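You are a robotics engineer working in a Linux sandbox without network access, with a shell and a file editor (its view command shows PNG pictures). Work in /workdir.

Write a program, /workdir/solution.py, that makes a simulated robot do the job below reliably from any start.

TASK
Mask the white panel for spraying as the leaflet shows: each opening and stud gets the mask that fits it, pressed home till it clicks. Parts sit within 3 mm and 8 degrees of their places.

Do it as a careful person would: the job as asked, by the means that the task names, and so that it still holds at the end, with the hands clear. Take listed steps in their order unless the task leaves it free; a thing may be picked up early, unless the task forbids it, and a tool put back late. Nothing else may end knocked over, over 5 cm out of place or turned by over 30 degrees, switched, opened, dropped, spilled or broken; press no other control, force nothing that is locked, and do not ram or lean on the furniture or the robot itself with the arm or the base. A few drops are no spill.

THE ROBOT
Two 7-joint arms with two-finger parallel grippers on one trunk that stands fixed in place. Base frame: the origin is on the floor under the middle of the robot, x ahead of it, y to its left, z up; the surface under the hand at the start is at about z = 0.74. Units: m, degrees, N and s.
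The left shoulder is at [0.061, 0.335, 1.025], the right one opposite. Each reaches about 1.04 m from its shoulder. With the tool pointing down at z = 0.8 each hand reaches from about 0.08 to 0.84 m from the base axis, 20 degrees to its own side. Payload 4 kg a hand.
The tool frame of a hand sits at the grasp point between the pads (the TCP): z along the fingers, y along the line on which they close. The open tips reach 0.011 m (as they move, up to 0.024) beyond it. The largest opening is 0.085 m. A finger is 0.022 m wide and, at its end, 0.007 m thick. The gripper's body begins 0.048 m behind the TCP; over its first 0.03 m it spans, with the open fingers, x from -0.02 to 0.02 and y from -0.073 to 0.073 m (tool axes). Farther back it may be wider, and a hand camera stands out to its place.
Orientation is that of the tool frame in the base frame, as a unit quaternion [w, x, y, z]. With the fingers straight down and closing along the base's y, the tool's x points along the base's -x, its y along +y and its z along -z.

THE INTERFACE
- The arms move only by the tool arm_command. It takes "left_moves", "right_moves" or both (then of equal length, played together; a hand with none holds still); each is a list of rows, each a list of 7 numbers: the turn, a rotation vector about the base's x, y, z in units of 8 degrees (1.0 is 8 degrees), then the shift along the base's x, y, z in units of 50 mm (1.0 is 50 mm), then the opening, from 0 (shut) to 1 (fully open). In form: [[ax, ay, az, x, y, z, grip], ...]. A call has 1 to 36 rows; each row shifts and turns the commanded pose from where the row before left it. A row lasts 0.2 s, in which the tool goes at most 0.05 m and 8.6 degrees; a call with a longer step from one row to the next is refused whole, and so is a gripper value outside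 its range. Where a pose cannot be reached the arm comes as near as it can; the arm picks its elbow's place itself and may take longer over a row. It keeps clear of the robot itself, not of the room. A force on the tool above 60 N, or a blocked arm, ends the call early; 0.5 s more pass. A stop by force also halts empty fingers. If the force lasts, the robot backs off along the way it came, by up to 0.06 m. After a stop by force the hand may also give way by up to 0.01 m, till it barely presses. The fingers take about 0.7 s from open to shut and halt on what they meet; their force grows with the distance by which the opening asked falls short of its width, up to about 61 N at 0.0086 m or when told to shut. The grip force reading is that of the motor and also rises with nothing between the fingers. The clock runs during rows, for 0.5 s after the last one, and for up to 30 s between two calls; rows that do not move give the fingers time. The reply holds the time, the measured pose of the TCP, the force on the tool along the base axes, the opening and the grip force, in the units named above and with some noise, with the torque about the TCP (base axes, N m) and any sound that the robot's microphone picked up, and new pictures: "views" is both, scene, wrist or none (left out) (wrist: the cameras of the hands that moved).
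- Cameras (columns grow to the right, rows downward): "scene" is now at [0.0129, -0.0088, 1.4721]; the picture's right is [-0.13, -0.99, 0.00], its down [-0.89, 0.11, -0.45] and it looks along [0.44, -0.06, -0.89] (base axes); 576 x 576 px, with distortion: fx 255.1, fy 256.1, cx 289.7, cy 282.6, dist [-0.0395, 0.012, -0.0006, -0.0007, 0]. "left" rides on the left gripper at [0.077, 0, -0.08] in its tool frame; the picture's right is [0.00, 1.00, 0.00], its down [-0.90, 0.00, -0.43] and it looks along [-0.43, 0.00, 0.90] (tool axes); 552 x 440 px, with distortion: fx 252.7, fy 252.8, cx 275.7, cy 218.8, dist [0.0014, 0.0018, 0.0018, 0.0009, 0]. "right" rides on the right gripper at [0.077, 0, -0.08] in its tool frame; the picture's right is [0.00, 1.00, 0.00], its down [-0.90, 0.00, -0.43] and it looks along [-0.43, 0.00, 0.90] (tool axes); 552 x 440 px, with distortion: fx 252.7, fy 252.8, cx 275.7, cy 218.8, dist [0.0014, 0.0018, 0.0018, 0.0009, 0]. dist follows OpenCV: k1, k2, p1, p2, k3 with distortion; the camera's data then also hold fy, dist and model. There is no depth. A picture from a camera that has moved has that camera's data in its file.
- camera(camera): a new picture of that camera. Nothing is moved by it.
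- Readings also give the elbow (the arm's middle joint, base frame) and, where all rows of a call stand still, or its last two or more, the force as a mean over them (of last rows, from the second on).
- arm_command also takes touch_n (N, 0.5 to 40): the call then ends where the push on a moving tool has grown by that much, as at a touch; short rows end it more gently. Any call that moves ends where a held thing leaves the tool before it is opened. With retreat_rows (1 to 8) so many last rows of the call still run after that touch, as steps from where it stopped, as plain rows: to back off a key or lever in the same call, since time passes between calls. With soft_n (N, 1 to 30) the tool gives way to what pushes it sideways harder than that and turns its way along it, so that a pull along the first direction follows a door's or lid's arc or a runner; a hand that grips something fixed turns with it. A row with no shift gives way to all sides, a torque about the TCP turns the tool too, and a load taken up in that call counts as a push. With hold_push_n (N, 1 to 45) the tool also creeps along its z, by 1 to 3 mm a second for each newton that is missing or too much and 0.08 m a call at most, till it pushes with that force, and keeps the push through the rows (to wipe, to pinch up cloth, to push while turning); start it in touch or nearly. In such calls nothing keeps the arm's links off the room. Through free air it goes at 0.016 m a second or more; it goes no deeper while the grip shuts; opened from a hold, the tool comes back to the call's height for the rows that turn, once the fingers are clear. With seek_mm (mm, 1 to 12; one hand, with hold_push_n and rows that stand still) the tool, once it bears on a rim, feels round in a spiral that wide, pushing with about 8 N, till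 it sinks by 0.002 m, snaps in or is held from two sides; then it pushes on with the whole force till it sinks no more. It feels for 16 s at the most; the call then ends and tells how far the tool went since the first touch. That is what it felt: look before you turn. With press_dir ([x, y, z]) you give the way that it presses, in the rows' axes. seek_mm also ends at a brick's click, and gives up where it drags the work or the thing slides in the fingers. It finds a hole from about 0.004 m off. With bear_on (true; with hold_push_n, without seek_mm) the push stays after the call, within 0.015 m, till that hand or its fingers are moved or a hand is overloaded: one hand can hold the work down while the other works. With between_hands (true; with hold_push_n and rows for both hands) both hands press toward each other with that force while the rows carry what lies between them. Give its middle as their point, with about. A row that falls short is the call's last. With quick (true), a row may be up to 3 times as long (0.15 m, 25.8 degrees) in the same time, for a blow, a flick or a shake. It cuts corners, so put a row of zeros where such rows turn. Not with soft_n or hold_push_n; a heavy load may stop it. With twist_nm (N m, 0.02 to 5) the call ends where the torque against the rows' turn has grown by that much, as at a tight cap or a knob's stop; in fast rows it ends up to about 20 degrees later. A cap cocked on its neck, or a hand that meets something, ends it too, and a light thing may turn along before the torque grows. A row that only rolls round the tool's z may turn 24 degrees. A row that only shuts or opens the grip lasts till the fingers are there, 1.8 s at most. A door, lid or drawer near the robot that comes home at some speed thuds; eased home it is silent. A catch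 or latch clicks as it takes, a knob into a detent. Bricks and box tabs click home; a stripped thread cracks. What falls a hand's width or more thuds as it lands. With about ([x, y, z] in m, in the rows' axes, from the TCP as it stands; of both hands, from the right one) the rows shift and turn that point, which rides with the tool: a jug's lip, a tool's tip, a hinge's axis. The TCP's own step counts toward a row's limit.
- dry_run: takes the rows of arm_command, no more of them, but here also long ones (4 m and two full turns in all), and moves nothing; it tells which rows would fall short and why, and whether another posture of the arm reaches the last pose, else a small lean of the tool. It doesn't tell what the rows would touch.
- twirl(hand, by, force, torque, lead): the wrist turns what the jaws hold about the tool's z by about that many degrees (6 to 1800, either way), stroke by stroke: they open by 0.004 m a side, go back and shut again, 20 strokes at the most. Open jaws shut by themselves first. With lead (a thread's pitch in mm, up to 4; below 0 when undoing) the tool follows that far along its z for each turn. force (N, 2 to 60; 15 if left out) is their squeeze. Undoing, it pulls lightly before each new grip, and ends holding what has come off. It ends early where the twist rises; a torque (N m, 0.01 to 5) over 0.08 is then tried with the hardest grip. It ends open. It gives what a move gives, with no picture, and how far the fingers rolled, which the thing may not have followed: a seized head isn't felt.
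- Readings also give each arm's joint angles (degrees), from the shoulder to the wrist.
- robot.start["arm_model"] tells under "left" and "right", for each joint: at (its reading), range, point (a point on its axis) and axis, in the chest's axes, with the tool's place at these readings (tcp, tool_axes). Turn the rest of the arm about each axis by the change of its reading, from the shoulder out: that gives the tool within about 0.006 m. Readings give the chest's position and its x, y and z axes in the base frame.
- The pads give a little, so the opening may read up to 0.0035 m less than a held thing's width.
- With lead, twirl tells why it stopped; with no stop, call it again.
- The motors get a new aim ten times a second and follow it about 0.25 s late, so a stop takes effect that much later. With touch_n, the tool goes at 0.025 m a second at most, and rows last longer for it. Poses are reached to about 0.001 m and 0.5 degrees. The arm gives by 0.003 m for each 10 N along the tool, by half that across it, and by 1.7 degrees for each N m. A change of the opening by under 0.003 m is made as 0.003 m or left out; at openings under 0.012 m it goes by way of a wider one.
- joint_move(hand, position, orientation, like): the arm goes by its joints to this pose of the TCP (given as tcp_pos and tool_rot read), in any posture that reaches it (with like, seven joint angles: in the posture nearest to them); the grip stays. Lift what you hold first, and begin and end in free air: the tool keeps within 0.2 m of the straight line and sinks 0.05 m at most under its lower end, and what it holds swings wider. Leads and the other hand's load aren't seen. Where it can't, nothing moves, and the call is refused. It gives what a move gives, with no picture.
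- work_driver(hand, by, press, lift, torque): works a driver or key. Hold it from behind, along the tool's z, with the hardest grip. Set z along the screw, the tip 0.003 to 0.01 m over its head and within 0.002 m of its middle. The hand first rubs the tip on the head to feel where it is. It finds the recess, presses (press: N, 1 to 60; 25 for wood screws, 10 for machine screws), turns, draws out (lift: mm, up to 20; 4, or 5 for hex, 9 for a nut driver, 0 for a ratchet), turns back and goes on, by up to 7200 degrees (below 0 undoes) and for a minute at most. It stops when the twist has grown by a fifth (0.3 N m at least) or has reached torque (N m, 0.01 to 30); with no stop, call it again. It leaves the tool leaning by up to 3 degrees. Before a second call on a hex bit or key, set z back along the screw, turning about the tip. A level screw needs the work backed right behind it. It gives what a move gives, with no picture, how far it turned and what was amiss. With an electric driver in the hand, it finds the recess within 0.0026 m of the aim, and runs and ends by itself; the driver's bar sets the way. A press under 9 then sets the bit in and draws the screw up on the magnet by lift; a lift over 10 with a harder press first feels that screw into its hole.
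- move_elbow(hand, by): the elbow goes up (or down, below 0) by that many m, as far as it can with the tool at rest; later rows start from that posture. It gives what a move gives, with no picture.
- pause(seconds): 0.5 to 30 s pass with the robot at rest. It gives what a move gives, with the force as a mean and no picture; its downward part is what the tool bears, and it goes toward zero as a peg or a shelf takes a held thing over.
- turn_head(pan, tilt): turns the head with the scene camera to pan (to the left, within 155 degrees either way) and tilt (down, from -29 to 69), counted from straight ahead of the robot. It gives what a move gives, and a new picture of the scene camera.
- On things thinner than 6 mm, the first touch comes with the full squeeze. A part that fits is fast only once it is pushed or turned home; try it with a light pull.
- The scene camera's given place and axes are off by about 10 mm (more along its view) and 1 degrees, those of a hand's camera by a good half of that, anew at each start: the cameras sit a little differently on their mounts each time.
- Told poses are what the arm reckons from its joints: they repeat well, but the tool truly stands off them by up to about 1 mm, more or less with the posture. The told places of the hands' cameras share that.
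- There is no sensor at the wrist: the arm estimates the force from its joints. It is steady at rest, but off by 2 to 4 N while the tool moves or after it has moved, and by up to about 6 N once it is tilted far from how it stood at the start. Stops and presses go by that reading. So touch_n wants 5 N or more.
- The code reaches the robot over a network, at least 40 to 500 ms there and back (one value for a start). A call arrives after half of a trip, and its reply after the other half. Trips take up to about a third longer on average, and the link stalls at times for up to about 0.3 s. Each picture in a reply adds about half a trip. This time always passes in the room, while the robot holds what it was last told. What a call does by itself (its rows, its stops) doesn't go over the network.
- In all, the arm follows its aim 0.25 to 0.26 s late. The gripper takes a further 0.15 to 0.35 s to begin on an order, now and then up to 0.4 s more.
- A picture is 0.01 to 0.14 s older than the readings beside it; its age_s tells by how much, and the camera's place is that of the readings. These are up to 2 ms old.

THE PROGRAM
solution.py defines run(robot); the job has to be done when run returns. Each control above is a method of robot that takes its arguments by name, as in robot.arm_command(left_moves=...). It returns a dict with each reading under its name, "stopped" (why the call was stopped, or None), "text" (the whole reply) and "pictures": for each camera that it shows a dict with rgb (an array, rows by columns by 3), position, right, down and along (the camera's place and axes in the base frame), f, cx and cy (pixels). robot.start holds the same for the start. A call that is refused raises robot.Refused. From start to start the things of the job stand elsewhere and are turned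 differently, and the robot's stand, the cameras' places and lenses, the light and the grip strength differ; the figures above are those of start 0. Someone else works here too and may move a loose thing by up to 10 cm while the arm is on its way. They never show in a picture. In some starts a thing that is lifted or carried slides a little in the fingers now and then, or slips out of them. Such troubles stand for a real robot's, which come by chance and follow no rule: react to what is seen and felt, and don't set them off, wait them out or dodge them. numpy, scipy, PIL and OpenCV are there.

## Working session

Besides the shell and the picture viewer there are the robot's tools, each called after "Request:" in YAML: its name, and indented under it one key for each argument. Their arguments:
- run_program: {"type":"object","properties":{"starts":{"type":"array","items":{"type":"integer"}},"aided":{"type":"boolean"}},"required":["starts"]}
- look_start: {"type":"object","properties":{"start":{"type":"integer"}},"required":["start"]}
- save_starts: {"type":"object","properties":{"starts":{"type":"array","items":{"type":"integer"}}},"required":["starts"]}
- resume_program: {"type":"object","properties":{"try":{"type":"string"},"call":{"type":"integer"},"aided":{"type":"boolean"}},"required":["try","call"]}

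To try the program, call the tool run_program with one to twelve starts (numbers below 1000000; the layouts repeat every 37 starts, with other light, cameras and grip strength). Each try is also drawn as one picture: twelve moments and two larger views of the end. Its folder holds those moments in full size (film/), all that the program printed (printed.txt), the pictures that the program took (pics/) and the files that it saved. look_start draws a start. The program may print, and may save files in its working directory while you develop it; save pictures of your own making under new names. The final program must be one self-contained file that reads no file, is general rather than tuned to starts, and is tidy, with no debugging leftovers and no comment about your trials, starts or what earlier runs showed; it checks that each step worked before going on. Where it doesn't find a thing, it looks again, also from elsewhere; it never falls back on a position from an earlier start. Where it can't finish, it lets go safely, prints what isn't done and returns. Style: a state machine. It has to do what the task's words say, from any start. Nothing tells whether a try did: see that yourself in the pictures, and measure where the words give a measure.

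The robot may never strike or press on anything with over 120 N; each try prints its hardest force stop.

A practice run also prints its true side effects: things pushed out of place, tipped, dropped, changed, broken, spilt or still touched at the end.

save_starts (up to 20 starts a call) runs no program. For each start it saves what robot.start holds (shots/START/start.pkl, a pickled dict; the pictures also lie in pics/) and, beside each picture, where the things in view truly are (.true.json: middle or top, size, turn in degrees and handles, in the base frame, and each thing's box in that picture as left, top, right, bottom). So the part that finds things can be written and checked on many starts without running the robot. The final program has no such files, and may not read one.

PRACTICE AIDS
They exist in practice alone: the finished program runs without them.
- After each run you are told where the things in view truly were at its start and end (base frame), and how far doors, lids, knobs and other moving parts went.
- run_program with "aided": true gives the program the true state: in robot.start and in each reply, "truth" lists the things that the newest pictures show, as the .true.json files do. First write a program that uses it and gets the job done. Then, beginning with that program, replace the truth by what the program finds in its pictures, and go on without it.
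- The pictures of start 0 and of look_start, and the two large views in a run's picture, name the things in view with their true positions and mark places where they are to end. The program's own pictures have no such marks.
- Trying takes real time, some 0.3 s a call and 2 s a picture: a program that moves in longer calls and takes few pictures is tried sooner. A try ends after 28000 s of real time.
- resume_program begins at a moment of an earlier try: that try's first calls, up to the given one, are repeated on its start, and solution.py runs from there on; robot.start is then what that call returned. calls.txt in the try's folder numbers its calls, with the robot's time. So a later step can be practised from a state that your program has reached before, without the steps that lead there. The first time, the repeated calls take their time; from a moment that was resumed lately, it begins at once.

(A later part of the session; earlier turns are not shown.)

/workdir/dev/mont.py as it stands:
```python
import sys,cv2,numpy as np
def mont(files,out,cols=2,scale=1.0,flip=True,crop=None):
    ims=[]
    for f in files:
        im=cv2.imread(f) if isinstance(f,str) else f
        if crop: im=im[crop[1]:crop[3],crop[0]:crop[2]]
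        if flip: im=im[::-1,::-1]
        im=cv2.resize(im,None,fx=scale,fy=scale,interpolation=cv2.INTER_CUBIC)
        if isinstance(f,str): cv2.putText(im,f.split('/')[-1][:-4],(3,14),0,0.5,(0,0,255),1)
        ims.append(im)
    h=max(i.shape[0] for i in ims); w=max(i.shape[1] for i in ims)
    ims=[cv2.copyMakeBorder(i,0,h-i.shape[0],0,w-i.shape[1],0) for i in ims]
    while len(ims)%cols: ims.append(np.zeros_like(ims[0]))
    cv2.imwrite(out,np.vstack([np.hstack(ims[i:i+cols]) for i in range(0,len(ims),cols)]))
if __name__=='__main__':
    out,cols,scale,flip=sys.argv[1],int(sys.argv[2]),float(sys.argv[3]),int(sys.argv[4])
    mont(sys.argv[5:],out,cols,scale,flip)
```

```bash
cd /workdir; cat src/j_job.py; cat dev/trace.py dev/lib.py dev/v1.py
```

```text
# ---------------------------------------------------------------- the job

# Looks at the bench: the target (x, y) and the eye (x, y, z) from the panel's foot, and the hand's yaw.
# They are given for the left hand and mirrored for the right one.
OVERVIEW = ((-0.05, 0.17), (-0.21, 0.17, 0.39), 5)
OVER_PANEL = ((0.024, -0.013), (-0.07, 0.04, 0.21), 45)
ROUND_TRIP = (((-0.1, 0.17), (-0.14, 0.2, 0.31), 10), ((0.14, 0.27), (0, 0.27, 0.36), 20),
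              ((0.02, 0.18), (0.03, 0.28, 0.31), 90), ((-0.04, 0.15), (0.03, 0.2, 0.31), 160), OVER_PANEL)
CLOSER_LOOKS = (((-0.1, 0.38), (-0.15, 0.33, 0.26), 30), ((0.17, 0.37), (0.07, 0.36, 0.28), 60),
                ((0.09, 0.07), (0.08, 0.17, 0.25), 90), ((0.09, 0.03), (0.04, 0.06, 0.25), 30),
                ((-0.13, 0.05), (-0.17, 0.09, 0.22), 20))
PATIENCE = 14


class State(Enum):
    LOCATE = auto()
    SURVEY = auto()
    CHOOSE = auto()
    PICK = auto()
    DISPATCH = auto()
    HAND_OVER = auto()
    SEAT = auto()
    PRESS = auto()
    SET_DOWN = auto()
    RECOVER = auto()
    INSPECT = auto()
    GIVE_UP = auto()
    FINISH = auto()
    DONE = auto()


class Job:
    """The state machine. Each state is a method that returns the next state."""

    def __init__(self, robot):
        self.bench = Bench()
        self.rig = Rig(robot, self.bench)
        self.troubles = (Setback, robot.Refused, np.linalg.LinAlgError)
        self.planner = self.chosen = self.unpressed = None
        self.only_to_move = self.calibrated = False
        self.failures, self.detours, self.tries_in_hand = [], 0, 0

    def run(self):
        state = State.LOCATE
        while state is not State.DONE:
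            try:
                state = getattr(self, state.name.lower())()
            except self.troubles as trouble:
                print('%s: %s' % (state.name.lower().replace('_', ' '), trouble))
                self.detours += 1
                state = {State.GIVE_UP: State.FINISH, State.FINISH: State.DONE}.get(state, State.RECOVER)
            if self.detours > PATIENCE and state not in (State.FINISH, State.DONE):
                state = State.GIVE_UP
        for kind in KINDS:
            if self.bench.free_places(kind):
                print('not done: %d x %s' % (len(self.bench.free_places(kind)), kind.name))

    @property
    def carrier(self):
        return next((hand for hand in self.rig.hands if hand.load is not None), None)

    @property
    def next_kind(self):
        return next((kind for kind in KINDS if self.bench.free_places(kind)), None)

    # -- looking

    def tour(self, stations):
        """Views from the stations by both hands; over the panel they take turns."""
        rig, bench, views = self.rig, self.bench, []
        for (tx, ty), (x, y, z), yaw in stations:
            for lookers in [rig.hands] if y > 0.15 else [[hand] for hand in rig.hands]:
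                goals = {hand: hand.park for hand in rig.hands}
                for hand in lookers:
                    hand.grip = FULL_OPENING
                    eye = bench.point(x, y * hand.side, z) + 0.02 * min(self.detours, 1) * turn(Z, 137 * self.detours) @ X
                    goals[hand] = survey_pose(bench, hand, bench.point(tx, ty * hand.side), eye, yaw)
                rig.travel(goals)
                views += [rig.look(hand) for hand in lookers]
        return views

    def take_stock(self, views):
        for view in views:
            self.bench.register(view)
            view.doubt = 0.8 * MM
        self.bench.set_up(self.bench.panel, self.bench.find_leaflet(views))
        self.bench.find_masks(views)

    def locate(self):
        """Finds the panel, calibrates the cameras on it, and takes stock of the masks."""
        rig, bench = self.rig, self.bench
        x, y = ((0.6, 0.17), (0.7, 0.3), (0.5, 0.3))[self.detours % 3]
        for hand in rig.hands:
            hand.grip = FULL_OPENING
        rig.travel({hand: sighting_pose(np.array([x, y * hand.side, TABLE_Z]), (-0.42, 0, 1), 0.42,
                                        turn(Z, 5 * hand.side) @ -X) for hand in rig.hands})
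        views = [rig.look(hand) for hand in rig.hands]
        score, panel = max(map(spot_panel, views), key=lambda found: found[0])
        if score < 0.55:
            raise Setback('the panel is not in sight')
        bench.set_up(panel)
        views += self.tour(ROUND_TRIP)
        panel, useful = calibrate(views, panel, rig.hands)
        if any(sum(view.hand is hand for view in useful) < 2 for hand in rig.hands):
            raise Setback('too few pictures show the panel')
        balance(useful, panel)
        bench.set_up(panel)
        self.calibrated = True
        self.take_stock(views)
        return State.CHOOSE

    def survey(self):
        """Takes stock anew, with closer looks if the next mask doesn't show."""
        views = self.tour((OVERVIEW,) + ROUND_TRIP)
        self.take_stock(views)
        if not any(mask.kind is self.next_kind for mask in self.bench.loose):
            self.take_stock(views + self.tour(CLOSER_LOOKS))
        return State.CHOOSE

    def measure_load(self, hand, views):
        """Finds how the mask sits between the fingers; returns its pose as the views show it."""
        load, kind = hand.load, hand.load.kind
        guess = Mask(kind, hand.pose @ load.pose)
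        sightings = self.bench.sightings(views, kind, guess.middle, kind.radius + 12 * MM)
        weights = spread(hand.pose[:3, :3], (5 * MM, 1.5 * MM, 5 * MM), (1.5, 8, 1.5))
        best = Mask(kind, guess.pose, 0)
        for pitch, slide in ((0, 0), (0, 6), (20, 0), (-20, 0), (40, 3), (-40, 3)):
            if len(sightings) == len(views) and best.score < 0.8:
                pivot = pose(p=Z * (tip_depth(hand.opening) - 6 * MM))
                start = hand.pose @ pivot @ pose(turn(Y, pitch), Z * slide * MM) @ inverse(pivot) @ load.pose
                best = max(best, align(kind, start, sightings, None, weights), key=lambda mask: mask.score)
        if best.score < 0.6:
            raise Setback("the %s doesn't show between the fingers" % kind.name)
        load.pose = kind.squared(inverse(hand.pose) @ best.pose, Y)
        return Mask(kind, hand.pose @ load.pose, best.score), sightings

    def in_place(self, views, kind, index):
        """Whether the views show a mask sitting at its place."""
        mask, place = self.bench.seated[kind, index], self.bench.place(kind, index)
        sightings = self.bench.sightings(views, kind, mask.middle, kind.radius + 8 * MM, mask)
        if not sightings:
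            return False
        seen = align(kind, mask.pose, sightings, None, spread(np.eye(3), (MM, MM, 4 * MM), 2))
        return seen.score > 0.5 and norm(seen.pose[:3, 3] - place[:3, 3]) < 2.5 * MM

    # -- getting a mask

    def choose(self):
        """Decides which mask comes next and how to take it up."""
        kind, bench = self.next_kind, self.bench
        if kind is None:
            return State.INSPECT
        masks = [mask for mask in bench.loose if mask.kind is kind]
        if not masks:
            raise Setback('no %s in sight' % kind.name)
        for mask, index in itertools.product(masks, bench.free_places(kind)):
            offset = mask.pose[:3, 3] - bench.place(kind, index)[:3, 3]
            if norm(offset[:2]) < 3 * MM and offset[2] < 9 * MM and angle(mask.axis, Z) < 12 and self.detours % 4 < 3:
                self.unpressed = (mask, index)
                return State.PRESS
        neighbours = [other for other in bench.loose if any(0 < norm(other.middle - mask.middle) < 0.06 for mask in masks)]
        self.planner = Planner(self.rig, kind)
        for candidates, self.only_to_move in ((masks, False), (masks, True), (neighbours, True)):
            self.chosen = self.planner.pick(candidates, self.failures, self.only_to_move)
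            if self.chosen:
                return State.PICK
        raise Setback('no room for the fingers round the %s' % kind.name)

    def pick(self):
        """Checks from close by that the mask lies where it did, takes it and lifts it."""
        rig, bench = self.rig, self.bench
        _, hand, mask, grip, tool, opening = self.chosen
        kind, idle = mask.kind, rig.other(hand)
        self.failures.append(self.chosen)
        hand.grip = opening
        rig.travel({hand: backed(tool, STANDOFF), idle: idle.park})
        view = rig.look(hand)
        bench.register(view)
        view.doubt = 0.2 * MM
        sightings = bench.sightings([view], kind, mask.middle, kind.radius + 12 * MM, mask)
        tilt = 0.1 if mask.flat else 3
        seen = align(kind, mask.pose, sightings, bench.floor, spread(np.eye(3), 4 * MM, (tilt, tilt, 15))) if sightings else None
        if seen is None or seen.score < 0.7:
            raise Setback('the %s is not where it was' % kind.name)
        choices = (seen.pose @ inverse(mask.pose) @ tool, shifted(tool, seen.middle - mask.middle))
        shift, degrees = norm(seen.middle - mask.middle), gap(seen.pose, mask.pose)[1]
        mask.pose = seen.pose
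        mask.hollow += hollowness(mask, sightings) if kind is CAP else 0
        (tightness, opening), tool = min(((self.planner.opening_for(mask, grip, T), T) for T in choices[:1 + (degrees < 4)]),
                                         key=lambda option: option[0][0])
        wrong_end = mask.hollow < 0
        if wrong_end:
            mask.turn_over()
        if wrong_end and not self.only_to_move or shift > 6 * MM or np.isinf(tightness + hand.strain(tool)):
            self.failures.pop()
            self.detours += 1
            return State.CHOOSE
        as_told = view.told @ hand.mount_error @ inverse(view.camera)
        hand.grip = opening
        rig.feel_in(hand, as_told @ tool)
        rig.set_grip(hand, 0)
        if not 4 * MM < hand.opening < grip.passage + 3 * MM:
            rig.set_grip(hand, opening)
            raise Setback('the fingers missed the %s' % kind.name)
        bench.loose.remove(mask)
        mask.pose = kind.squared(inverse(hand.pose) @ as_told @ mask.pose, Y)
        hand.load, self.tries_in_hand = mask, 0
        if not rig.glide(hand, shifted(hand.pose, 25 * MM * Z), 8 * MM) or not hand.grips_something():
            raise Setback('the %s slipped as it was lifted' % kind.name)
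        self.failures.pop()
        return State.DISPATCH

    def dispatch(self):
        """Sends the held mask to its place, to the other hand, or to a better spot on the table."""
        hand = self.carrier
        self.tries_in_hand += 1
        if not self.only_to_move and self.tries_in_hand <= 4:
            if self.planner.seating(hand, hand.load.pose):
                return State.SEAT
            if self.planner.meeting(hand, hand.load.pose, hand.opening):
                return State.HAND_OVER
        return State.SET_DOWN

    def hand_over(self):
        """The other hand takes the mask by its handle."""
        rig, giver = self.rig, self.carrier
        taker, mask, kind = rig.other(giver), giver.load, giver.load.kind
        meeting = self.planner.meeting(giver, mask.pose, giver.opening)
        taker.grip = meeting.grip.passage + RELEASE
        rig.travel({giver: meeting.place @ inverse(mask.pose), taker: backed(meeting.place @ meeting.tool, STANDOFF)})
        views = [rig.look(giver), rig.look(taker)]
        views[0].doubt = 0.3 * MM
        seen, sightings = self.measure_load(giver, views)
        mask.hollow += hollowness(seen, sightings) if kind is CAP else 0
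        if mask.hollow < 0:
            mask.turn_over()
            return State.DISPATCH
        views[0].doubt, views[1].doubt = 1.5 * MM, 0.2 * MM
        goal = align(kind, seen.pose, sightings, None, spread(np.eye(3), 2 * MM, 0.1), (2, 1, 0.5)).pose @ meeting.tool
        shift, degrees = gap(backed(goal, STANDOFF), taker.pose)
        if (shift > 0.025 or degrees > 15 or np.isinf(taker.strain(goal))
                or not self.planner.fit_together(mask.pose @ meeting.tool, giver.opening, meeting.grip, 1.2 * MM)):
            return State.DISPATCH
        rig.feel_in(taker, goal)
        rig.set_grip(taker, 0)
        if abs(taker.opening + MM - meeting.grip.width) > 3.5 * MM:
            rig.let_go(taker, -STANDOFF * taker.pose[:3, 2])
            raise Setback('the second hand missed the %s' % kind.name)
        mask.pose = inverse(taker.pose) @ goal @ inverse(meeting.tool)
        mask.pose = kind.squared(mask.pose, Y)
        taker.load, self.tries_in_hand = mask, 0
        rig.let_go(giver, -STANDOFF * giver.pose[:3, 2])
        if not taker.grips_something():
            raise Setback('the %s slipped between the hands' % kind.name)
        return State.DISPATCH

    def set_down(self):
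        """Lays the held mask on a bare spot, from where it can be taken up in a better way."""
        rig, hand = self.rig, self.carrier
        mask, idle = hand.load, rig.other(hand)
        self.detours += 1
        tool = resting_place(self.bench, hand)
        if tool is None:
            raise Setback('no bare spot for the %s' % mask.kind.name)
        rig.travel({hand: shifted(tool, 20 * MM * Z), idle: idle.park})
        rig.glide(hand, tool, 4 * MM, touch_n=6)
        held = hand.pose @ mask.pose
        R = mask.kind.laid_flat(held[:3, :3])
        lying = pose(R, carry(held, mask.kind.middle) - R @ mask.kind.middle)
        rig.let_go(hand, 40 * MM * Z)
        mask.pose, mask.flat = shifted(lying, -Z * resting(mask.kind, lying, self.bench.floor)[0]), True
        self.bench.loose.append(mask)
        return State.CHOOSE

    # -- putting it in

    def seat(self):
        """Lines the mask up over its place by both cameras and presses it home."""
        rig, bench, hand = self.rig, self.bench, self.carrier
        watcher, mask, kind = rig.other(hand), hand.load, hand.load.kind
        _, index, place = self.planner.seating(hand, mask.pose)
        hover = shifted(place, Z * (HOVER - kind.foot))
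        watcher.grip = FULL_OPENING
        tool = hover @ inverse(mask.pose)
        watching = self.planner.watching_pose(hand, tool, hover[:3, 3], self.tries_in_hand - 1)
        if watching is None:
            raise Setback('no place from which to watch')
        rig.travel({hand: tool, watcher: watching})
        views = [rig.look(hand), rig.look(watcher)]
        for view in views:
            view.doubt = (0.3 if bench.register(view, [Mask(kind, hover)]) > 25 else 1.2) * MM
        seen, _ = self.measure_load(hand, views)
        if norm(seen.pose[:3, 3] - hover[:3, 3]) > 6 * MM or angle(seen.axis, Z) > 8:
            return State.DISPATCH
        home = place @ inverse(mask.pose)
        depth = STUD.top if kind is CAP else -kind.foot
        rig.settle(hand, shifted(home, Z * (depth + 18 * MM)))
        rig.settle(hand, shifted(home, Z * (depth + 2.5 * MM)))
        clicked, short = rig.press_down(hand, home, depth - 3 * MM)
        if not hand.grips_something():
            raise Setback('the %s slipped at its place' % kind.name)
        if not clicked and short > depth - 4 * MM:
< truncated lines 305-348 >
...shifted(hand.pose, Z * max(0, -self.bench.headroom(carry(hand.pose, hand.skin()))))
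                    for hand in rig.hands})
        return State.DISPATCH if self.carrier else State.SURVEY if self.calibrated else State.LOCATE

    def inspect(self):
        """Looks the panel over; a mask that isn't at its place is dealt with again."""
        views = self.tour([OVER_PANEL])
        for view in views:
            self.bench.register(view)
            view.doubt = 0.5 * MM
        amiss = [key for key in self.bench.seated if not self.in_place(views, *key)]
        for key in amiss:
            del self.bench.seated[key]
        if amiss:
            raise Setback('not at its place: ' + ', '.join(kind.name for kind, _ in amiss))
        return State.FINISH

    def give_up(self):
        if self.carrier:
            self.set_down()
        return State.FINISH

    def finish(self):
        if self.carrier:
            self.rig.glide(self.carrier, shifted(self.carrier.pose, -0.2 * Z), 5 * MM, touch_n=6)
            self.rig.let_go(self.carrier, 60 * MM * Z)
        self.rig.travel({hand: hand.park for hand in self.rig.hands})
        return State.DONE


def run(robot):
    Job(robot).run()


# ================= DEV TRACE =================
import time, pickle
np.set_printoptions(precision=1, suppress=True, linewidth=200)
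NAME = {'window mask': 0, 'slot mask': 1, 'large masking plug': 2, 'medium masking plug': 3, 'masking cap': 4, 'small masking plug': 5}
class Dev:
    t = 0; truth = []; n = 0; calls = 0; job = None; pics = 0; state = ''
def dev_wrap(robot):
    for nm in ('arm_command', 'camera'):
        def mk(f, nm):
            def g(**k):
                r = f(**k); Dev.calls += 1
                Dev.t = r.get('time', Dev.t)
                if r.get('truth'): Dev.truth = r['truth']['things'] if isinstance(r['truth'], dict) else r['truth']
                if r.get('stopped'): print('    stopped:', str(r['stopped'])[:150])
                for l in r['text'].splitlines():
                    if l.startswith('heard') and 'snap' not in l: print('    ', l[:100])
                    elif nm == 'arm_command' and not l.startswith(('left_', 'right_', 'time', 'chest', 'head', 'heard', 'stopped', 'left joints', 'right joints', 'stops so')) and l.strip() and not r.get('stopped'): print('    text:', l[:160])
                return r
            return g
        setattr(Dev, nm, staticmethod(mk(getattr(robot, nm), nm)))
    Dev.start = robot.start; Dev.Refused = robot.Refused
    return Dev
def rel(p): return (carry(inverse(Dev.job.bench.foot), p) / MM).round().astype(int)
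def terr(m):
    c = [o for o in Dev.truth if NAME.get(o['name']) == KINDS.index(m.kind)]
    if not c: return ''
    o = min(c, key=lambda o: norm(m.middle - o['centre']))
    return 'terr %s %.0f' % ((m.middle - o['centre']) / MM, angle(m.axis, Z) - o['tilt'])
def dev_zoom(v, centre, half, s):
    u = np.round(v.project(centre) - half).astype(int)
    im = cv2.warpAffine(v.rgb[..., ::-1].copy(), np.array([[s, 0, (0.5 - u[0]) * s - 0.5], [0, s, (0.5 - u[1]) * s - 0.5]], float), (240, 240), flags=cv2.INTER_CUBIC)
    return im, u
TILES = []
def dev_overlay(m, S, tag):
    for s in S:
        half = max(8, int(s.scale * (m.kind.radius + 0.012))); z = 240 / half / 2
        im, u = dev_zoom(s.view, m.middle, half, z)
        for p in m.kind.pieces:
            uv = (s.view.project(carry(m.pose, p)) - u + 0.5) * z - 0.5
            cv2.polylines(im, [cv2.convexHull(np.round(uv * 8).astype(np.int32))], True, (255, 255, 255), 1, cv2.LINE_AA, 3)
        pts, _ = crossings(s.share, grown(s.known, -1))
        for q in ((pts + s.corner - u + 0.5) * z - 0.5): cv2.circle(im, tuple(np.round(q).astype(int)), 0, (255, 255, 0), -1)
        cv2.putText(im, '%d %s %.2f' % (Dev.calls, tag, m.score), (2, 12), 0, 0.45, (0, 0, 255))
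        TILES.append(im)
def dev_flush():
    for k in range(0, len(TILES), 35):
        t = TILES[k:k + 35]; t = t + [np.zeros((240, 240, 3), np.uint8)] * (-len(t) % 7)
        cv2.imwrite('fits%d.png' % (k // 35), np.vstack([np.hstack(t[i:i + 7]) for i in range(0, len(t), 7)]))
    pickle.dump(RECORDS, open('records.pkl', 'wb'))
RECORDS = []
def dump_view(v): return dict(rgb=v.rgb, told=v.told, focal=v.focal, centre=v.centre, dist=v.dist, tool=v.tool, grippers=v.grippers, hand=v.hand.name, mount=v.hand.mount_error, white=v.hand.white, local=v.local, doubt=v.doubt)
def dump_bench(b): return dict(panel=b.panel, leaflet=b.leaflets[-1], loose=[(KINDS.index(m.kind), m.pose, m.flat) for m in b.loose], seated=[(KINDS.index(k), i, m.pose) for (k, i), m in b.seated.items()], clutter=b.clutter)
_look = Rig.look
def look(self, hand):
    v = _look(self, hand); Dev.views.append(v); return v
Rig.look = look
_align = align
def align(kind, T, sightings, floor=None, weights=LOOSE, reaches=(4, 4, 3, 2, 1.5, 1, 0.7, 0.5, 0.5)):
    m = _align(kind, T, sightings, floor, weights, reaches)
    if Dev.state not in ('locate', 'survey') and len(reaches) == 9:
        g = Mask(kind, T)
        if Dev.state != 'inspect' or m.score < 0.7:
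            print('    fit %.2f d %s %.1fdeg %s' % (m.score, (m.middle - g.middle) / MM, angle(m.axis, g.axis), terr(m))); dev_overlay(m, sightings, Dev.state)
    return m
_holl = hollowness
def hollowness(cap, S):
    e = _holl(cap, S)
    if Dev.state not in ('locate', 'survey'): print('    hollow %.2f' % e)
    return e
_reg = Bench.register
def reg(self, view, held=()):
    n = _reg(self, view, held)
    if Dev.state in ('pick', 'seat'): print('    reg %d %s' % (n, small_step(view.local) / MM))
    return n
Bench.register = reg
_press = Rig.press_down
def press_down(self, hand, home, rim):
    log = []; g = self.glide; f0 = hand.force
    def glide(h, goal, *a, **k):
        r = g(h, goal, *a, **k); f = h.force - f0
        log.append('%.1f:%.0f(%.0f,%.0f)%s' % ((h.pose[2, 3] - home[2, 3]) / MM, f[2], f[0], f[1], '*' if 'snap' in self.heard else '')); return r
    self.glide = glide
    try: r = _press(self, hand, home, rim)
    finally: del self.glide
    print('    press', ' '.join(log), 'lat', (hand.pose - home)[:2, 3] / MM, '%.1fdeg open %.1f' % (gap(hand.pose, home)[1], hand.opening / MM))
    return r
Rig.press_down = press_down
def traced(name):
    f = getattr(Job, name)
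    def g(self):
        Dev.state = name; Dev.job = self; Dev.views = []
        c = self.carrier
        rec = dict(state=name, call=Dev.calls, bench=self.bench.panel is not None and dump_bench(self.bench), load=c and (c.name, KINDS.index(c.load.kind), c.load.pose.copy()))
        if name == 'pick':
            p = self.chosen; R = p.grip.tool[:3, :3]; rec['mask'] = (KINDS.index(p.mask.kind), p.mask.pose.copy(), p.mask.flat)
            print('[%d %.0fs] PICK %s %s tilt %.0f %s cost %.1f lean %.0f pitch %.0f w %.0f gap %.1f%s' % (Dev.calls, Dev.t, p.mask.kind.colour, rel(p.mask.middle), angle(p.mask.axis, Z), p.hand.name, p.cost, angle(p.tool[:3, 2], -Z), angle(R[:, 2], -Z), p.grip.width / MM, (p.opening - p.grip.passage) / 2 / MM, ' MOVE' * self.only_to_move), 'hollow %.2f' % p.mask.hollow if p.mask.kind is CAP else '')
        elif name not in ('choose', 'dispatch'):
            print('[%d %.0fs] %s' % (Dev.calls, Dev.t, name.upper()), '%s open %.1f pitch %.0f' % (c.name, c.opening / MM, angle(c.load.axis, -Z)) if c else '')
        try: r = f(self)
        finally:
            rec['views'] = [dump_view(v) for v in Dev.views]; rec['truth'] = Dev.truth
            if Dev.views: RECORDS.append(rec)
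        if name in ('locate', 'survey'): print('    found', ' '.join('%s%.2f' % (m.kind.colour[0], m.score) for m in self.bench.loose), 'panel', self.bench.panel[:2, 3] / MM)
        return r
    setattr(Job, name, g)
for st in State:
    if st is not State.DONE: traced(st.name.lower())
def run(robot):
    t0 = time.time()
    try: Job(dev_wrap(robot)).run()
    finally:
        dev_flush(); print('END calls %d sim %.0f real %.0f seated %d' % (Dev.calls, Dev.t, time.time() - t0, len(Dev.job.bench.seated)))
"""offline helpers: executes the src files into this namespace and loads surveys"""
import sys, os, pickle, glob, time, json
sys.path.insert(0, '/workdir/dev')
for f in sorted(glob.glob('/workdir/src/*.py')):
    exec(compile(open(f).read(), f, 'exec'))
from mont import mont
np.set_printoptions(precision=4, suppress=True, linewidth=170)
START = pickle.load(open('/workdir/shots/0/start.pkl', 'rb'))
def mkview(d, hand):
    T = d['told']
    v = View(dict(rgb=d['rgb'], right=T[:3, 0], down=T[:3, 1], along=T[:3, 2], position=T[:3, 3], f=d['focal'][0], fy=d['focal'][1], cx=d['centre'][0], cy=d['centre'][1], dist=d['dist']), hand, [])
    v.tool = d['tool']; v.grippers = d.get('grippers') or [(d['tool'], hand_boxes(d['opening']))]
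    return v
SURV = {int(p.split('start')[1].split('/')[0]): p for p in sorted(glob.glob('/workdir/runs/00[89]_start*/survey.pkl'))}
def load(s, fresh=False):
    d = pickle.load(open(SURV[s], 'rb'))
    hands = {n: Hand(n, START) for n in ('left', 'right')}
    views = [mkview(v, hands[v['hand']]) for v in d['views']]
    c = f'/tmp/cal{s}.pkl'
    for i in range(0, 10): views[i].grippers = views[i].grippers[:1] + views[i ^ 1].grippers[:1]
    if os.path.exists(c) and not fresh:
        panel, hands['left'].mount_error, hands['right'].mount_error = pickle.load(open(c, 'rb'))
    else:
        score, panel = max((spot_panel(v) for v in views[:2]), key=lambda s: s[0])
        panel, used = calibrate(views, panel, list(hands.values()))
        pickle.dump((panel, hands['left'].mount_error, hands['right'].mount_error), open(c, 'wb'))
    for i in range(0, 10): views[i].grippers = views[i].grippers[:1] + views[i ^ 1].grippers[:1]
    balance([v for i, v in enumerate(views) if i not in (4, 5, 6, 7)], panel)
    src = d['truth'] or [json.load(open(f)) for f in glob.glob(f'/workdir/shots/{s}/pics/*.true.json')]
    for v in views:
        register(v, panel, BENCH_MARKS, 2 * ARM_SLACK, (3, 1.5)); v.doubt = 0.8 * MM
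    return views, panel, hands, src
def things(src):
    out = []
    for t in src:
        if t is None: continue
        for o in (t['things'] if isinstance(t, dict) else t):
            if 'centre' in o and not any(q['name'] == o['name'] and norm(np.subtract(q['centre'], o['centre'])) < 0.004 for q in out): out.append(o)
    return out
def load_log(path):
    hands = {n: Hand(n, START) for n in ('left', 'right')}
    views = []
    for t, r in pickle.load(open(path, 'rb')):
        for h, p in r['pictures'].items():
            if h == 'scene': continue
            if h + '_tcp_pos' in r: hands[h].read(r)
            views.append(View(p, hands[h], hands.values())); views[-1].tag = t
    return views, hands
def load4():
    views, hands = load_log('/workdir/runs/004_start2/log.pkl'); x = np.load('/workdir/dev/x4.npy')
    hands['right'].mount_error, hands['left'].mount_error = nudge(x[:6]), nudge(x[6:12])
    balance(views[:24], flat_pose(*x[12:16]))
    return views, flat_pose(*x[12:16]), hands
def wire(im, v, T, box, s=1, col=(0, 0, 255), off=(0, 0)):
    c = np.array(list(itertools.product(*np.array(box).reshape(2, 3).T)))
    for i in range(8):
        for j in range(i):
            if bin(i ^ j).count('1') == 1:
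                P = carry(T, np.linspace(c[i], c[j], 8))
                if ((P - v.eye) @ v.camera[:3, 2]).min() < 0.02: continue
                uv = (v.project(P) - off + 0.5) * s - 0.5
                cv2.polylines(im, [np.round(uv * 8).astype(np.int32)], False, col, 1, cv2.LINE_AA, 3)
def zoom(v, centre, half, s):
    u = np.round(v.project(centre) - half).astype(int)
    im = cv2.warpAffine(v.rgb[..., ::-1].copy(), np.array([[s, 0, (0.5 - u[0]) * s - 0.5], [0, s, (0.5 - u[1]) * s - 0.5]], float), (int(2 * half * s),) * 2, flags=cv2.INTER_CUBIC)
    return im, u

def overlay(m, S, size=280, pad=0.006):
    ims = []
    for s in S:
        half = max(8, int(s.scale * (m.kind.radius + pad))); z = size / half / 2
        im, u = zoom(s.view, m.middle, half, z)
        for p in m.kind.pieces:
            uv = (s.view.project(carry(m.pose, p)) - u + 0.5) * z - 0.5
            cv2.polylines(im, [cv2.convexHull(np.round(uv * 8).astype(np.int32))], True, (255, 255, 255), 1, cv2.LINE_AA, 3)
        pts, _ = crossings(s.share, grown(s.known, -1))
        for q in ((pts + s.corner - u + 0.5) * z - 0.5): cv2.circle(im, tuple(np.round(q).astype(int)), 1, (255, 255, 0), -1)
        for q in ((np.argwhere(~s.known)[:, ::-1] + s.corner - u + 0.5) * z - 0.5)[::2]: cv2.circle(im, tuple(np.round(q).astype(int)), 0, (0, 0, 255), -1)
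        ims.append(im)
    return ims
class FakeRobot:
    start = START
def scene(s):
    views, panel, hands, t = load(s)
    c = f'/tmp/scene{s}.pkl'; b = Bench(); b.set_up(panel)
    if os.path.exists(c):
        lf, ms, cl = pickle.load(open(c, 'rb')); b.set_up(panel, lf); b.clutter = cl
        for k, T, sc, ho in ms: m = Mask(KINDS[k], T, sc); m.hollow = ho; b.loose.append(m)
    else:
        lf = b.find_leaflet(views); b.set_up(panel, lf); b.find_masks(views)
        pickle.dump((lf, [(KINDS.index(m.kind), m.pose, m.score, m.hollow) for m in b.loose], b.clutter), open(c, 'wb'))
    return Rig(FakeRobot, b), views
def records(run):
    out = []
    for r in pickle.load(open(glob.glob(f'/workdir/runs/{run}*/records.pkl')[0], 'rb')):
        vs = []
        for d in r['views']:
            h = Hand(d['hand'], START); h.mount_error, h.white, h.pose = d['mount'], d['white'], d['tool']
            v = mkview(d, h); v.local, v.doubt = d['local'], d['doubt']; vs.append(v)
        r['views'] = vs; out.append(r)
    return out
def bench_of(r):
    d = r['bench']; b = Bench(); b.set_up(d['panel'], d['leaflet']); b.clutter = d['clutter']
    for k, T, flat in d['loose']: m = Mask(KINDS[k], T); m.flat = flat; b.loose.append(m)
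    for k, i, T in d['seated']: b.seated[KINDS[k], i] = Mask(KINDS[k], T)
    return b
def big(v, centre, half_m=0.03, size=560, gamma=0.7):
    half = int(half_m * v.focal[0] / ((centre - v.eye) @ v.camera[:3, 2])); z = size / half / 2
    im, u = zoom(v, centre, half, z)
    return np.clip((im / 255.) ** gamma * 255, 0, 255).astype(np.uint8), u, z
def draw(im, u, z, v, m, col=(255, 255, 255)):
    for p in m.kind.pieces:
        uv = (v.project(carry(m.pose, p)) - u + 0.5) * z - 0.5
        cv2.polylines(im, [cv2.convexHull(np.round(uv * 8).astype(np.int32))], True, col, 1, cv2.LINE_AA, 3)
import sys; sys.path.insert(0,'dev')
from lib import *
R=records(sys.argv[1]); calls=list(map(int,sys.argv[2:])); ims=[]
for r in R:
    if r['call'] in calls:
        if r['load']:
            n,k,T=r['load']; own=[v for v in r['views'] if v.hand.name==n][0]; m=Mask(KINDS[k],own.tool@T)
        else: m=Mask(KINDS[r['mask'][0]],r['mask'][1])
        for v in r['views'][:2]:
            im,u,z=big(v,m.middle,m.kind.radius+0.015,400); draw(im,u,z,v,m); cv2.putText(im,'%d %s'%(r['call'],r['state']),(2,14),0,0.5,(0,0,255)); ims.append(im)
mont(ims,'/tmp/m.png',4,1,flip=False)
```

```bash
cd /workdir; sed -n 268,345p src/j_job.py; sed -n 1,200p runs/010_start2/printed.txt | cut -c1-220 | tail -150
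```

```text
        rig.glide(hand, tool, 4 * MM, touch_n=6)
        held = hand.pose @ mask.pose
        R = mask.kind.laid_flat(held[:3, :3])
        lying = pose(R, carry(held, mask.kind.middle) - R @ mask.kind.middle)
        rig.let_go(hand, 40 * MM * Z)
        mask.pose, mask.flat = shifted(lying, -Z * resting(mask.kind, lying, self.bench.floor)[0]), True
        self.bench.loose.append(mask)
        return State.CHOOSE

    # -- putting it in

    def seat(self):
        """Lines the mask up over its place by both cameras and presses it home."""
        rig, bench, hand = self.rig, self.bench, self.carrier
        watcher, mask, kind = rig.other(hand), hand.load, hand.load.kind
        _, index, place = self.planner.seating(hand, mask.pose)
        hover = shifted(place, Z * (HOVER - kind.foot))
        watcher.grip = FULL_OPENING
        tool = hover @ inverse(mask.pose)
        watching = self.planner.watching_pose(hand, tool, hover[:3, 3], self.tries_in_hand - 1)
        if watching is None:
            raise Setback('no place from which to watch')
        rig.travel({hand: tool, watcher: watching})
        views = [rig.look(hand), rig.look(watcher)]
        for view in views:
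            view.doubt = (0.3 if bench.register(view, [Mask(kind, hover)]) > 25 else 1.2) * MM
        seen, _ = self.measure_load(hand, views)
        if norm(seen.pose[:3, 3] - hover[:3, 3]) > 6 * MM or angle(seen.axis, Z) > 8:
            return State.DISPATCH
        home = place @ inverse(mask.pose)
        depth = STUD.top if kind is CAP else -kind.foot
        rig.settle(hand, shifted(home, Z * (depth + 18 * MM)))
        rig.settle(hand, shifted(home, Z * (depth + 2.5 * MM)))
        clicked, short = rig.press_down(hand, home, depth - 3 * MM)
        if not hand.grips_something():
            raise Setback('the %s slipped at its place' % kind.name)
        if not clicked and short > depth - 4 * MM:
            rig.glide(hand, shifted(hand.pose, 20 * MM * Z), 8 * MM)
            raise Setback("the %s didn't go in" % kind.name)
        rig.let_go(hand, 45 * MM * Z)
        mask.pose = place
        if not clicked:
            bench.loose.append(mask)
            return State.CHOOSE
        bench.seated[kind, index] = mask
        view = rig.look(watcher)
        view.local, view.doubt = views[1].local, 0.3 * MM
        if not self.in_place([view], kind, index):
            del bench.seated[kind, index]
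            raise Setback("the %s doesn't show at its place" % kind.name)
        self.failures, self.detours = [], 0
        return State.CHOOSE

    def press(self):
        """Presses a mask that stands in its place home with the shut fingers."""
        rig, bench = self.rig, self.bench
        mask, index = self.unpressed
        hand, home = pressing_pose(rig, mask, index)
        idle = rig.other(hand)
        hand.grip = 0
        rig.travel({hand: shifted(home, 30 * MM * Z), idle: idle.park})
        rig.settle(hand, shifted(home, 12 * MM * Z))
        clicked, short = rig.press_down(hand, home, np.inf)
        rig.glide(hand, shifted(hand.pose, 30 * MM * Z))
        if not clicked and abs(short) > 1.5 * MM:
            raise Setback("the %s doesn't go home" % mask.kind.name)
        bench.loose.remove(mask)
        mask.pose = bench.place(mask.kind, index)
        bench.seated[mask.kind, index] = mask
        return State.CHOOSE

    # -- mishaps and the end

    def recover(self):
        """Gets the hands clear, then goes on with what is still held, or looks again."""
        rig = self.rig
        rig.play({hand: [] for hand in rig.hands})
        for hand in rig.hands:
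    text: left joints allow a turn about the tool's z of: [130.0, -240.0]
    text: left joints allow a turn about the tool's z of: [130.0, -240.0]
    text: left joints allow a turn about the tool's z of: [130.0, -240.0]
    text: left joints allow a turn about the tool's z of: [130.0, -240.0]
    text: left joints allow a turn about the tool's z of: [130.0, -240.0]
    text: left joints allow a turn about the tool's z of: [130.0, -240.0]
    text: left joints allow a turn about the tool's z of: [130.0, -240.0]
    text: left joints allow a turn about the tool's z of: [130.0, -240.0]
    text: left joints allow a turn about the tool's z of: [130.0, -240.0]
    text: left joints allow a turn about the tool's z of: [130.0, -240.0]
    text: left joints allow a turn about the tool's z of: [130.0, -240.0]
    text: left joints allow a turn about the tool's z of: [130.0, -240.0]
    text: left joints allow a turn about the tool's z of: [130.0, -240.0]
    text: left joints allow a turn about the tool's z of: [130.0, -240.0]
    text: left joints allow a turn about the tool's z of: [130.0, -240.0]
    text: left joints allow a turn about the tool's z of: [130.0, -240.0]
    text: left joints allow a turn about the tool's z of: [130.0, -240.0]
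    text: left joints allow a turn about the tool's z of: [130.0, -240.0]
    text: left joints allow a turn about the tool's z of: [130.0, -250.0]
    stopped: stopped in row 3 (left hand): the arm was blocked; the commanded pose is now the measured one
    press 8.1:-0(1,1) 4.6:1(1,1) 2.3:1(0,1) 2.1:4(-0,2) 1.9:7(-2,3) 2.0:9(0,2) 2.2:13(-2,4) 2.2:15(-1,4) 2.3:19(-2,3) 2.3:21(-3,3) 2.2:23(-3,3) 2.2:27(-4,3) 2.1:29(-4,4) 2.0:32(-4,3) 1.8:35(-5,4) 1.1:37(-4,3) -0.8:38(-5,
    text: left joints allow a turn about the tool's z of: [140.0, -240.0]
    text: stops so far: 1
    text: left joints allow a turn about the tool's z of: [130.0, -240.0]
    text: stops so far: 1
[61 89s] PRESS 
    text: left joints allow a turn about the tool's z of: [110.0, -320.0]
    text: right joints allow a turn about the tool's z of: [360.0, -50.0]
    text: stops so far: 1
    text: right joints allow a turn about the tool's z of: [360.0, -50.0]
    text: stops so far: 1
    text: right joints allow a turn about the tool's z of: [360.0, -50.0]
    text: stops so far: 1
    text: right joints allow a turn about the tool's z of: [360.0, -50.0]
    text: stops so far: 1
    text: right joints allow a turn about the tool's z of: [360.0, -50.0]
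    text: stops so far: 1
    text: right joints allow a turn about the tool's z of: [360.0, -50.0]
    text: stops so far: 1
    text: right joints allow a turn about the tool's z of: [360.0, -50.0]
    text: stops so far: 1
    text: right joints allow a turn about the tool's z of: [360.0, -50.0]
    text: stops so far: 1
    text: right joints allow a turn about the tool's z of: [360.0, -50.0]
    text: stops so far: 1
    text: right joints allow a turn about the tool's z of: [360.0, -50.0]
    text: stops so far: 1
    text: right joints allow a turn about the tool's z of: [360.0, -50.0]
    text: stops so far: 1
    text: right joints allow a turn about the tool's z of: [360.0, -50.0]
    text: stops so far: 1
    text: right joints allow a turn about the tool's z of: [360.0, -50.0]
    text: stops so far: 1
    text: right joints allow a turn about the tool's z of: [360.0, -50.0]
    text: stops so far: 1
    text: right joints allow a turn about the tool's z of: [360.0, -50.0]
    text: stops so far: 1
    text: right joints allow a turn about the tool's z of: [360.0, -50.0]
    text: stops so far: 1
    text: right joints allow a turn about the tool's z of: [360.0, -50.0]
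    text: stops so far: 1
    text: right joints allow a turn about the tool's z of: [360.0, -50.0]
    text: stops so far: 1
    text: right joints allow a turn about the tool's z of: [360.0, -50.0]
    text: stops so far: 1
    text: right joints allow a turn about the tool's z of: [360.0, -50.0]
    text: stops so far: 1
    text: right joints allow a turn about the tool's z of: [360.0, -50.0]
    text: stops so far: 1
    text: right joints allow a turn about the tool's z of: [360.0, -50.0]
    text: stops so far: 1
    text: right joints allow a turn about the tool's z of: [360.0, -40.0]
    text: stops so far: 1
    press 8.7:0(0,0) 7.2:1(-1,1) 4.8:2(1,-1) 4.8:5(0,-1) 4.7:10(-3,-1) 4.7:14(-4,-3) 4.6:16(-4,-1) 4.6:20(-4,-2) 4.6:22(-3,-2) 4.5:27(-4,-3) 4.5:29(-3,-2) 4.5:33(-5,-3) 4.5:35(-3,-1) 4.3:40(-7,-2) 4.3:42(-5,-1) 4.3:46(-5
    text: right joints allow a turn about the tool's z of: [360.0, -40.0]
    text: stops so far: 1
press: the window mask doesn't go home
[85 122s] RECOVER 
    text: left joints allow a turn about the tool's z of: [110.0, -320.0]
    text: right joints allow a turn about the tool's z of: [360.0, -40.0]
    text: stops so far: 1
    text: left joints allow a turn about the tool's z of: [110.0, -320.0]
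    text: right joints allow a turn about the tool's z of: [360.0, -40.0]
    text: stops so far: 1
[87 125s] SURVEY 
    text: left joints allow a turn about the tool's z of: [90.0, -310.0]
    text: right joints allow a turn about the tool's z of: [340.0, -70.0]
    text: stops so far: 1
    text: left joints allow a turn about the tool's z of: [80.0, -360.0]
    text: right joints allow a turn about the tool's z of: [360.0, -60.0]
    text: stops so far: 1
    text: left joints allow a turn about the tool's z of: [60.0, -340.0]
    text: right joints allow a turn about the tool's z of: [360.0, -30.0]
    text: stops so far: 1
    text: left joints allow a turn about the tool's z of: [130.0, -290.0]
    text: right joints allow a turn about the tool's z of: [310.0, -100.0]
    text: stops so far: 1
    text: left joints allow a turn about the tool's z of: [220.0, -200.0]
    text: right joints allow a turn about the tool's z of: [250.0, -210.0]
    text: stops so far: 1
    text: left joints allow a turn about the tool's z of: [120.0, -320.0]
    text: right joints allow a turn about the tool's z of: [330.0, -40.0]
    text: stops so far: 1
    text: left joints allow a turn about the tool's z of: [110.0, -320.0]
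    text: right joints allow a turn about the tool's z of: [360.0, -100.0]
    text: stops so far: 1
    found b0.78 p0.91 p0.90 g0.94 b0.90 b0.91 y0.90 y0.89 y0.86 r0.89 r0.88 r0.87 r0.86 panel [575.1 -99.4]
[106 148s] PICK black [33 27 57] tilt 0 right cost 0.8 lean 12 pitch 12 w 12 gap 4.0 MOVE 
    text: left joints allow a turn about the tool's z of: [110.0, -320.0]
    text: right joints allow a turn about the tool's z of: [90.0, -300.0]
    text: stops so far: 1
    reg 229 [ 1.8  1.3  0.7  2.7 -0.3 -2.4]
    fit 0.72 d [3.1 0.7 0. ] 0.0deg terr [ 0.4 -0.2  2.3] -6
    text: right joints allow a turn about the tool's z of: [90.0, -300.0]
    text: stops so far: 1
    text: right joints allow a turn about the tool's z of: [90.0, -300.0]
    text: stops so far: 1
    text: right joints allow a turn about the tool's z of: [90.0, -300.0]
    text: stops so far: 1
    text: right joints allow a turn about the tool's z of: [90.0, -310.0]
    text: stops so far: 1
    text: right joints allow a turn about the tool's z of: [90.0, -310.0]
    text: stops so far: 1
    text: right joints allow a turn about the tool's z of: [90.0, -300.0]
    text: stops so far: 1
[114 175s] SET_DOWN right open 12.4 pitch 12
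    text: left joints allow a turn about the tool's z of: [110.0, -320.0]
    text: right joints allow a turn about the tool's z of: [190.0, -150.0]
    text: stops so far: 1
    text: left joints allow a turn about the tool's z of: [110.0, -320.0]
    text: right joints allow a turn about the tool's z of: [190.0, -150.0]
    text: stops so far: 1
    text: right joints allow a turn about the tool's z of: [190.0, -160.0]
    text: stops so far: 1
    text: right joints allow a turn about the tool's z of: [190.0, -160.0]
    text: stops so far: 1
    text: right joints allow a turn about the tool's z of: [200.0, -150.0]
    text: stops so far: 1
[119 190s] PICK black [-159  110   16] tilt 0 right cost 0.5 lean 0 pitch 0 w 11 gap 4.0 
    text: left joints allow a turn about the tool's z of: [110.0, -320.0]
    text: right joints allow a turn about the tool's z of: [180.0, -270.0]
    text: stops so far: 1
    reg 40 [ 1.2  0.4 -0.7 -2.2  4.7 -9.6]
    fit 0.66 d [4.6 1.5 0. ] 0.0deg terr [-18.4  -1.8  -2. ] -5
pick: the window mask is not where it was
[121 196s] RECOVER 
    text: left joints allow a turn about the tool's z of: [110.0, -320.0]
    text: right joints allow a turn about the tool's z of: [180.0, -270.0]
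    text: stops so far: 1
    text: left joints allow a turn about the tool's z of: [110.0, -320.0]
```

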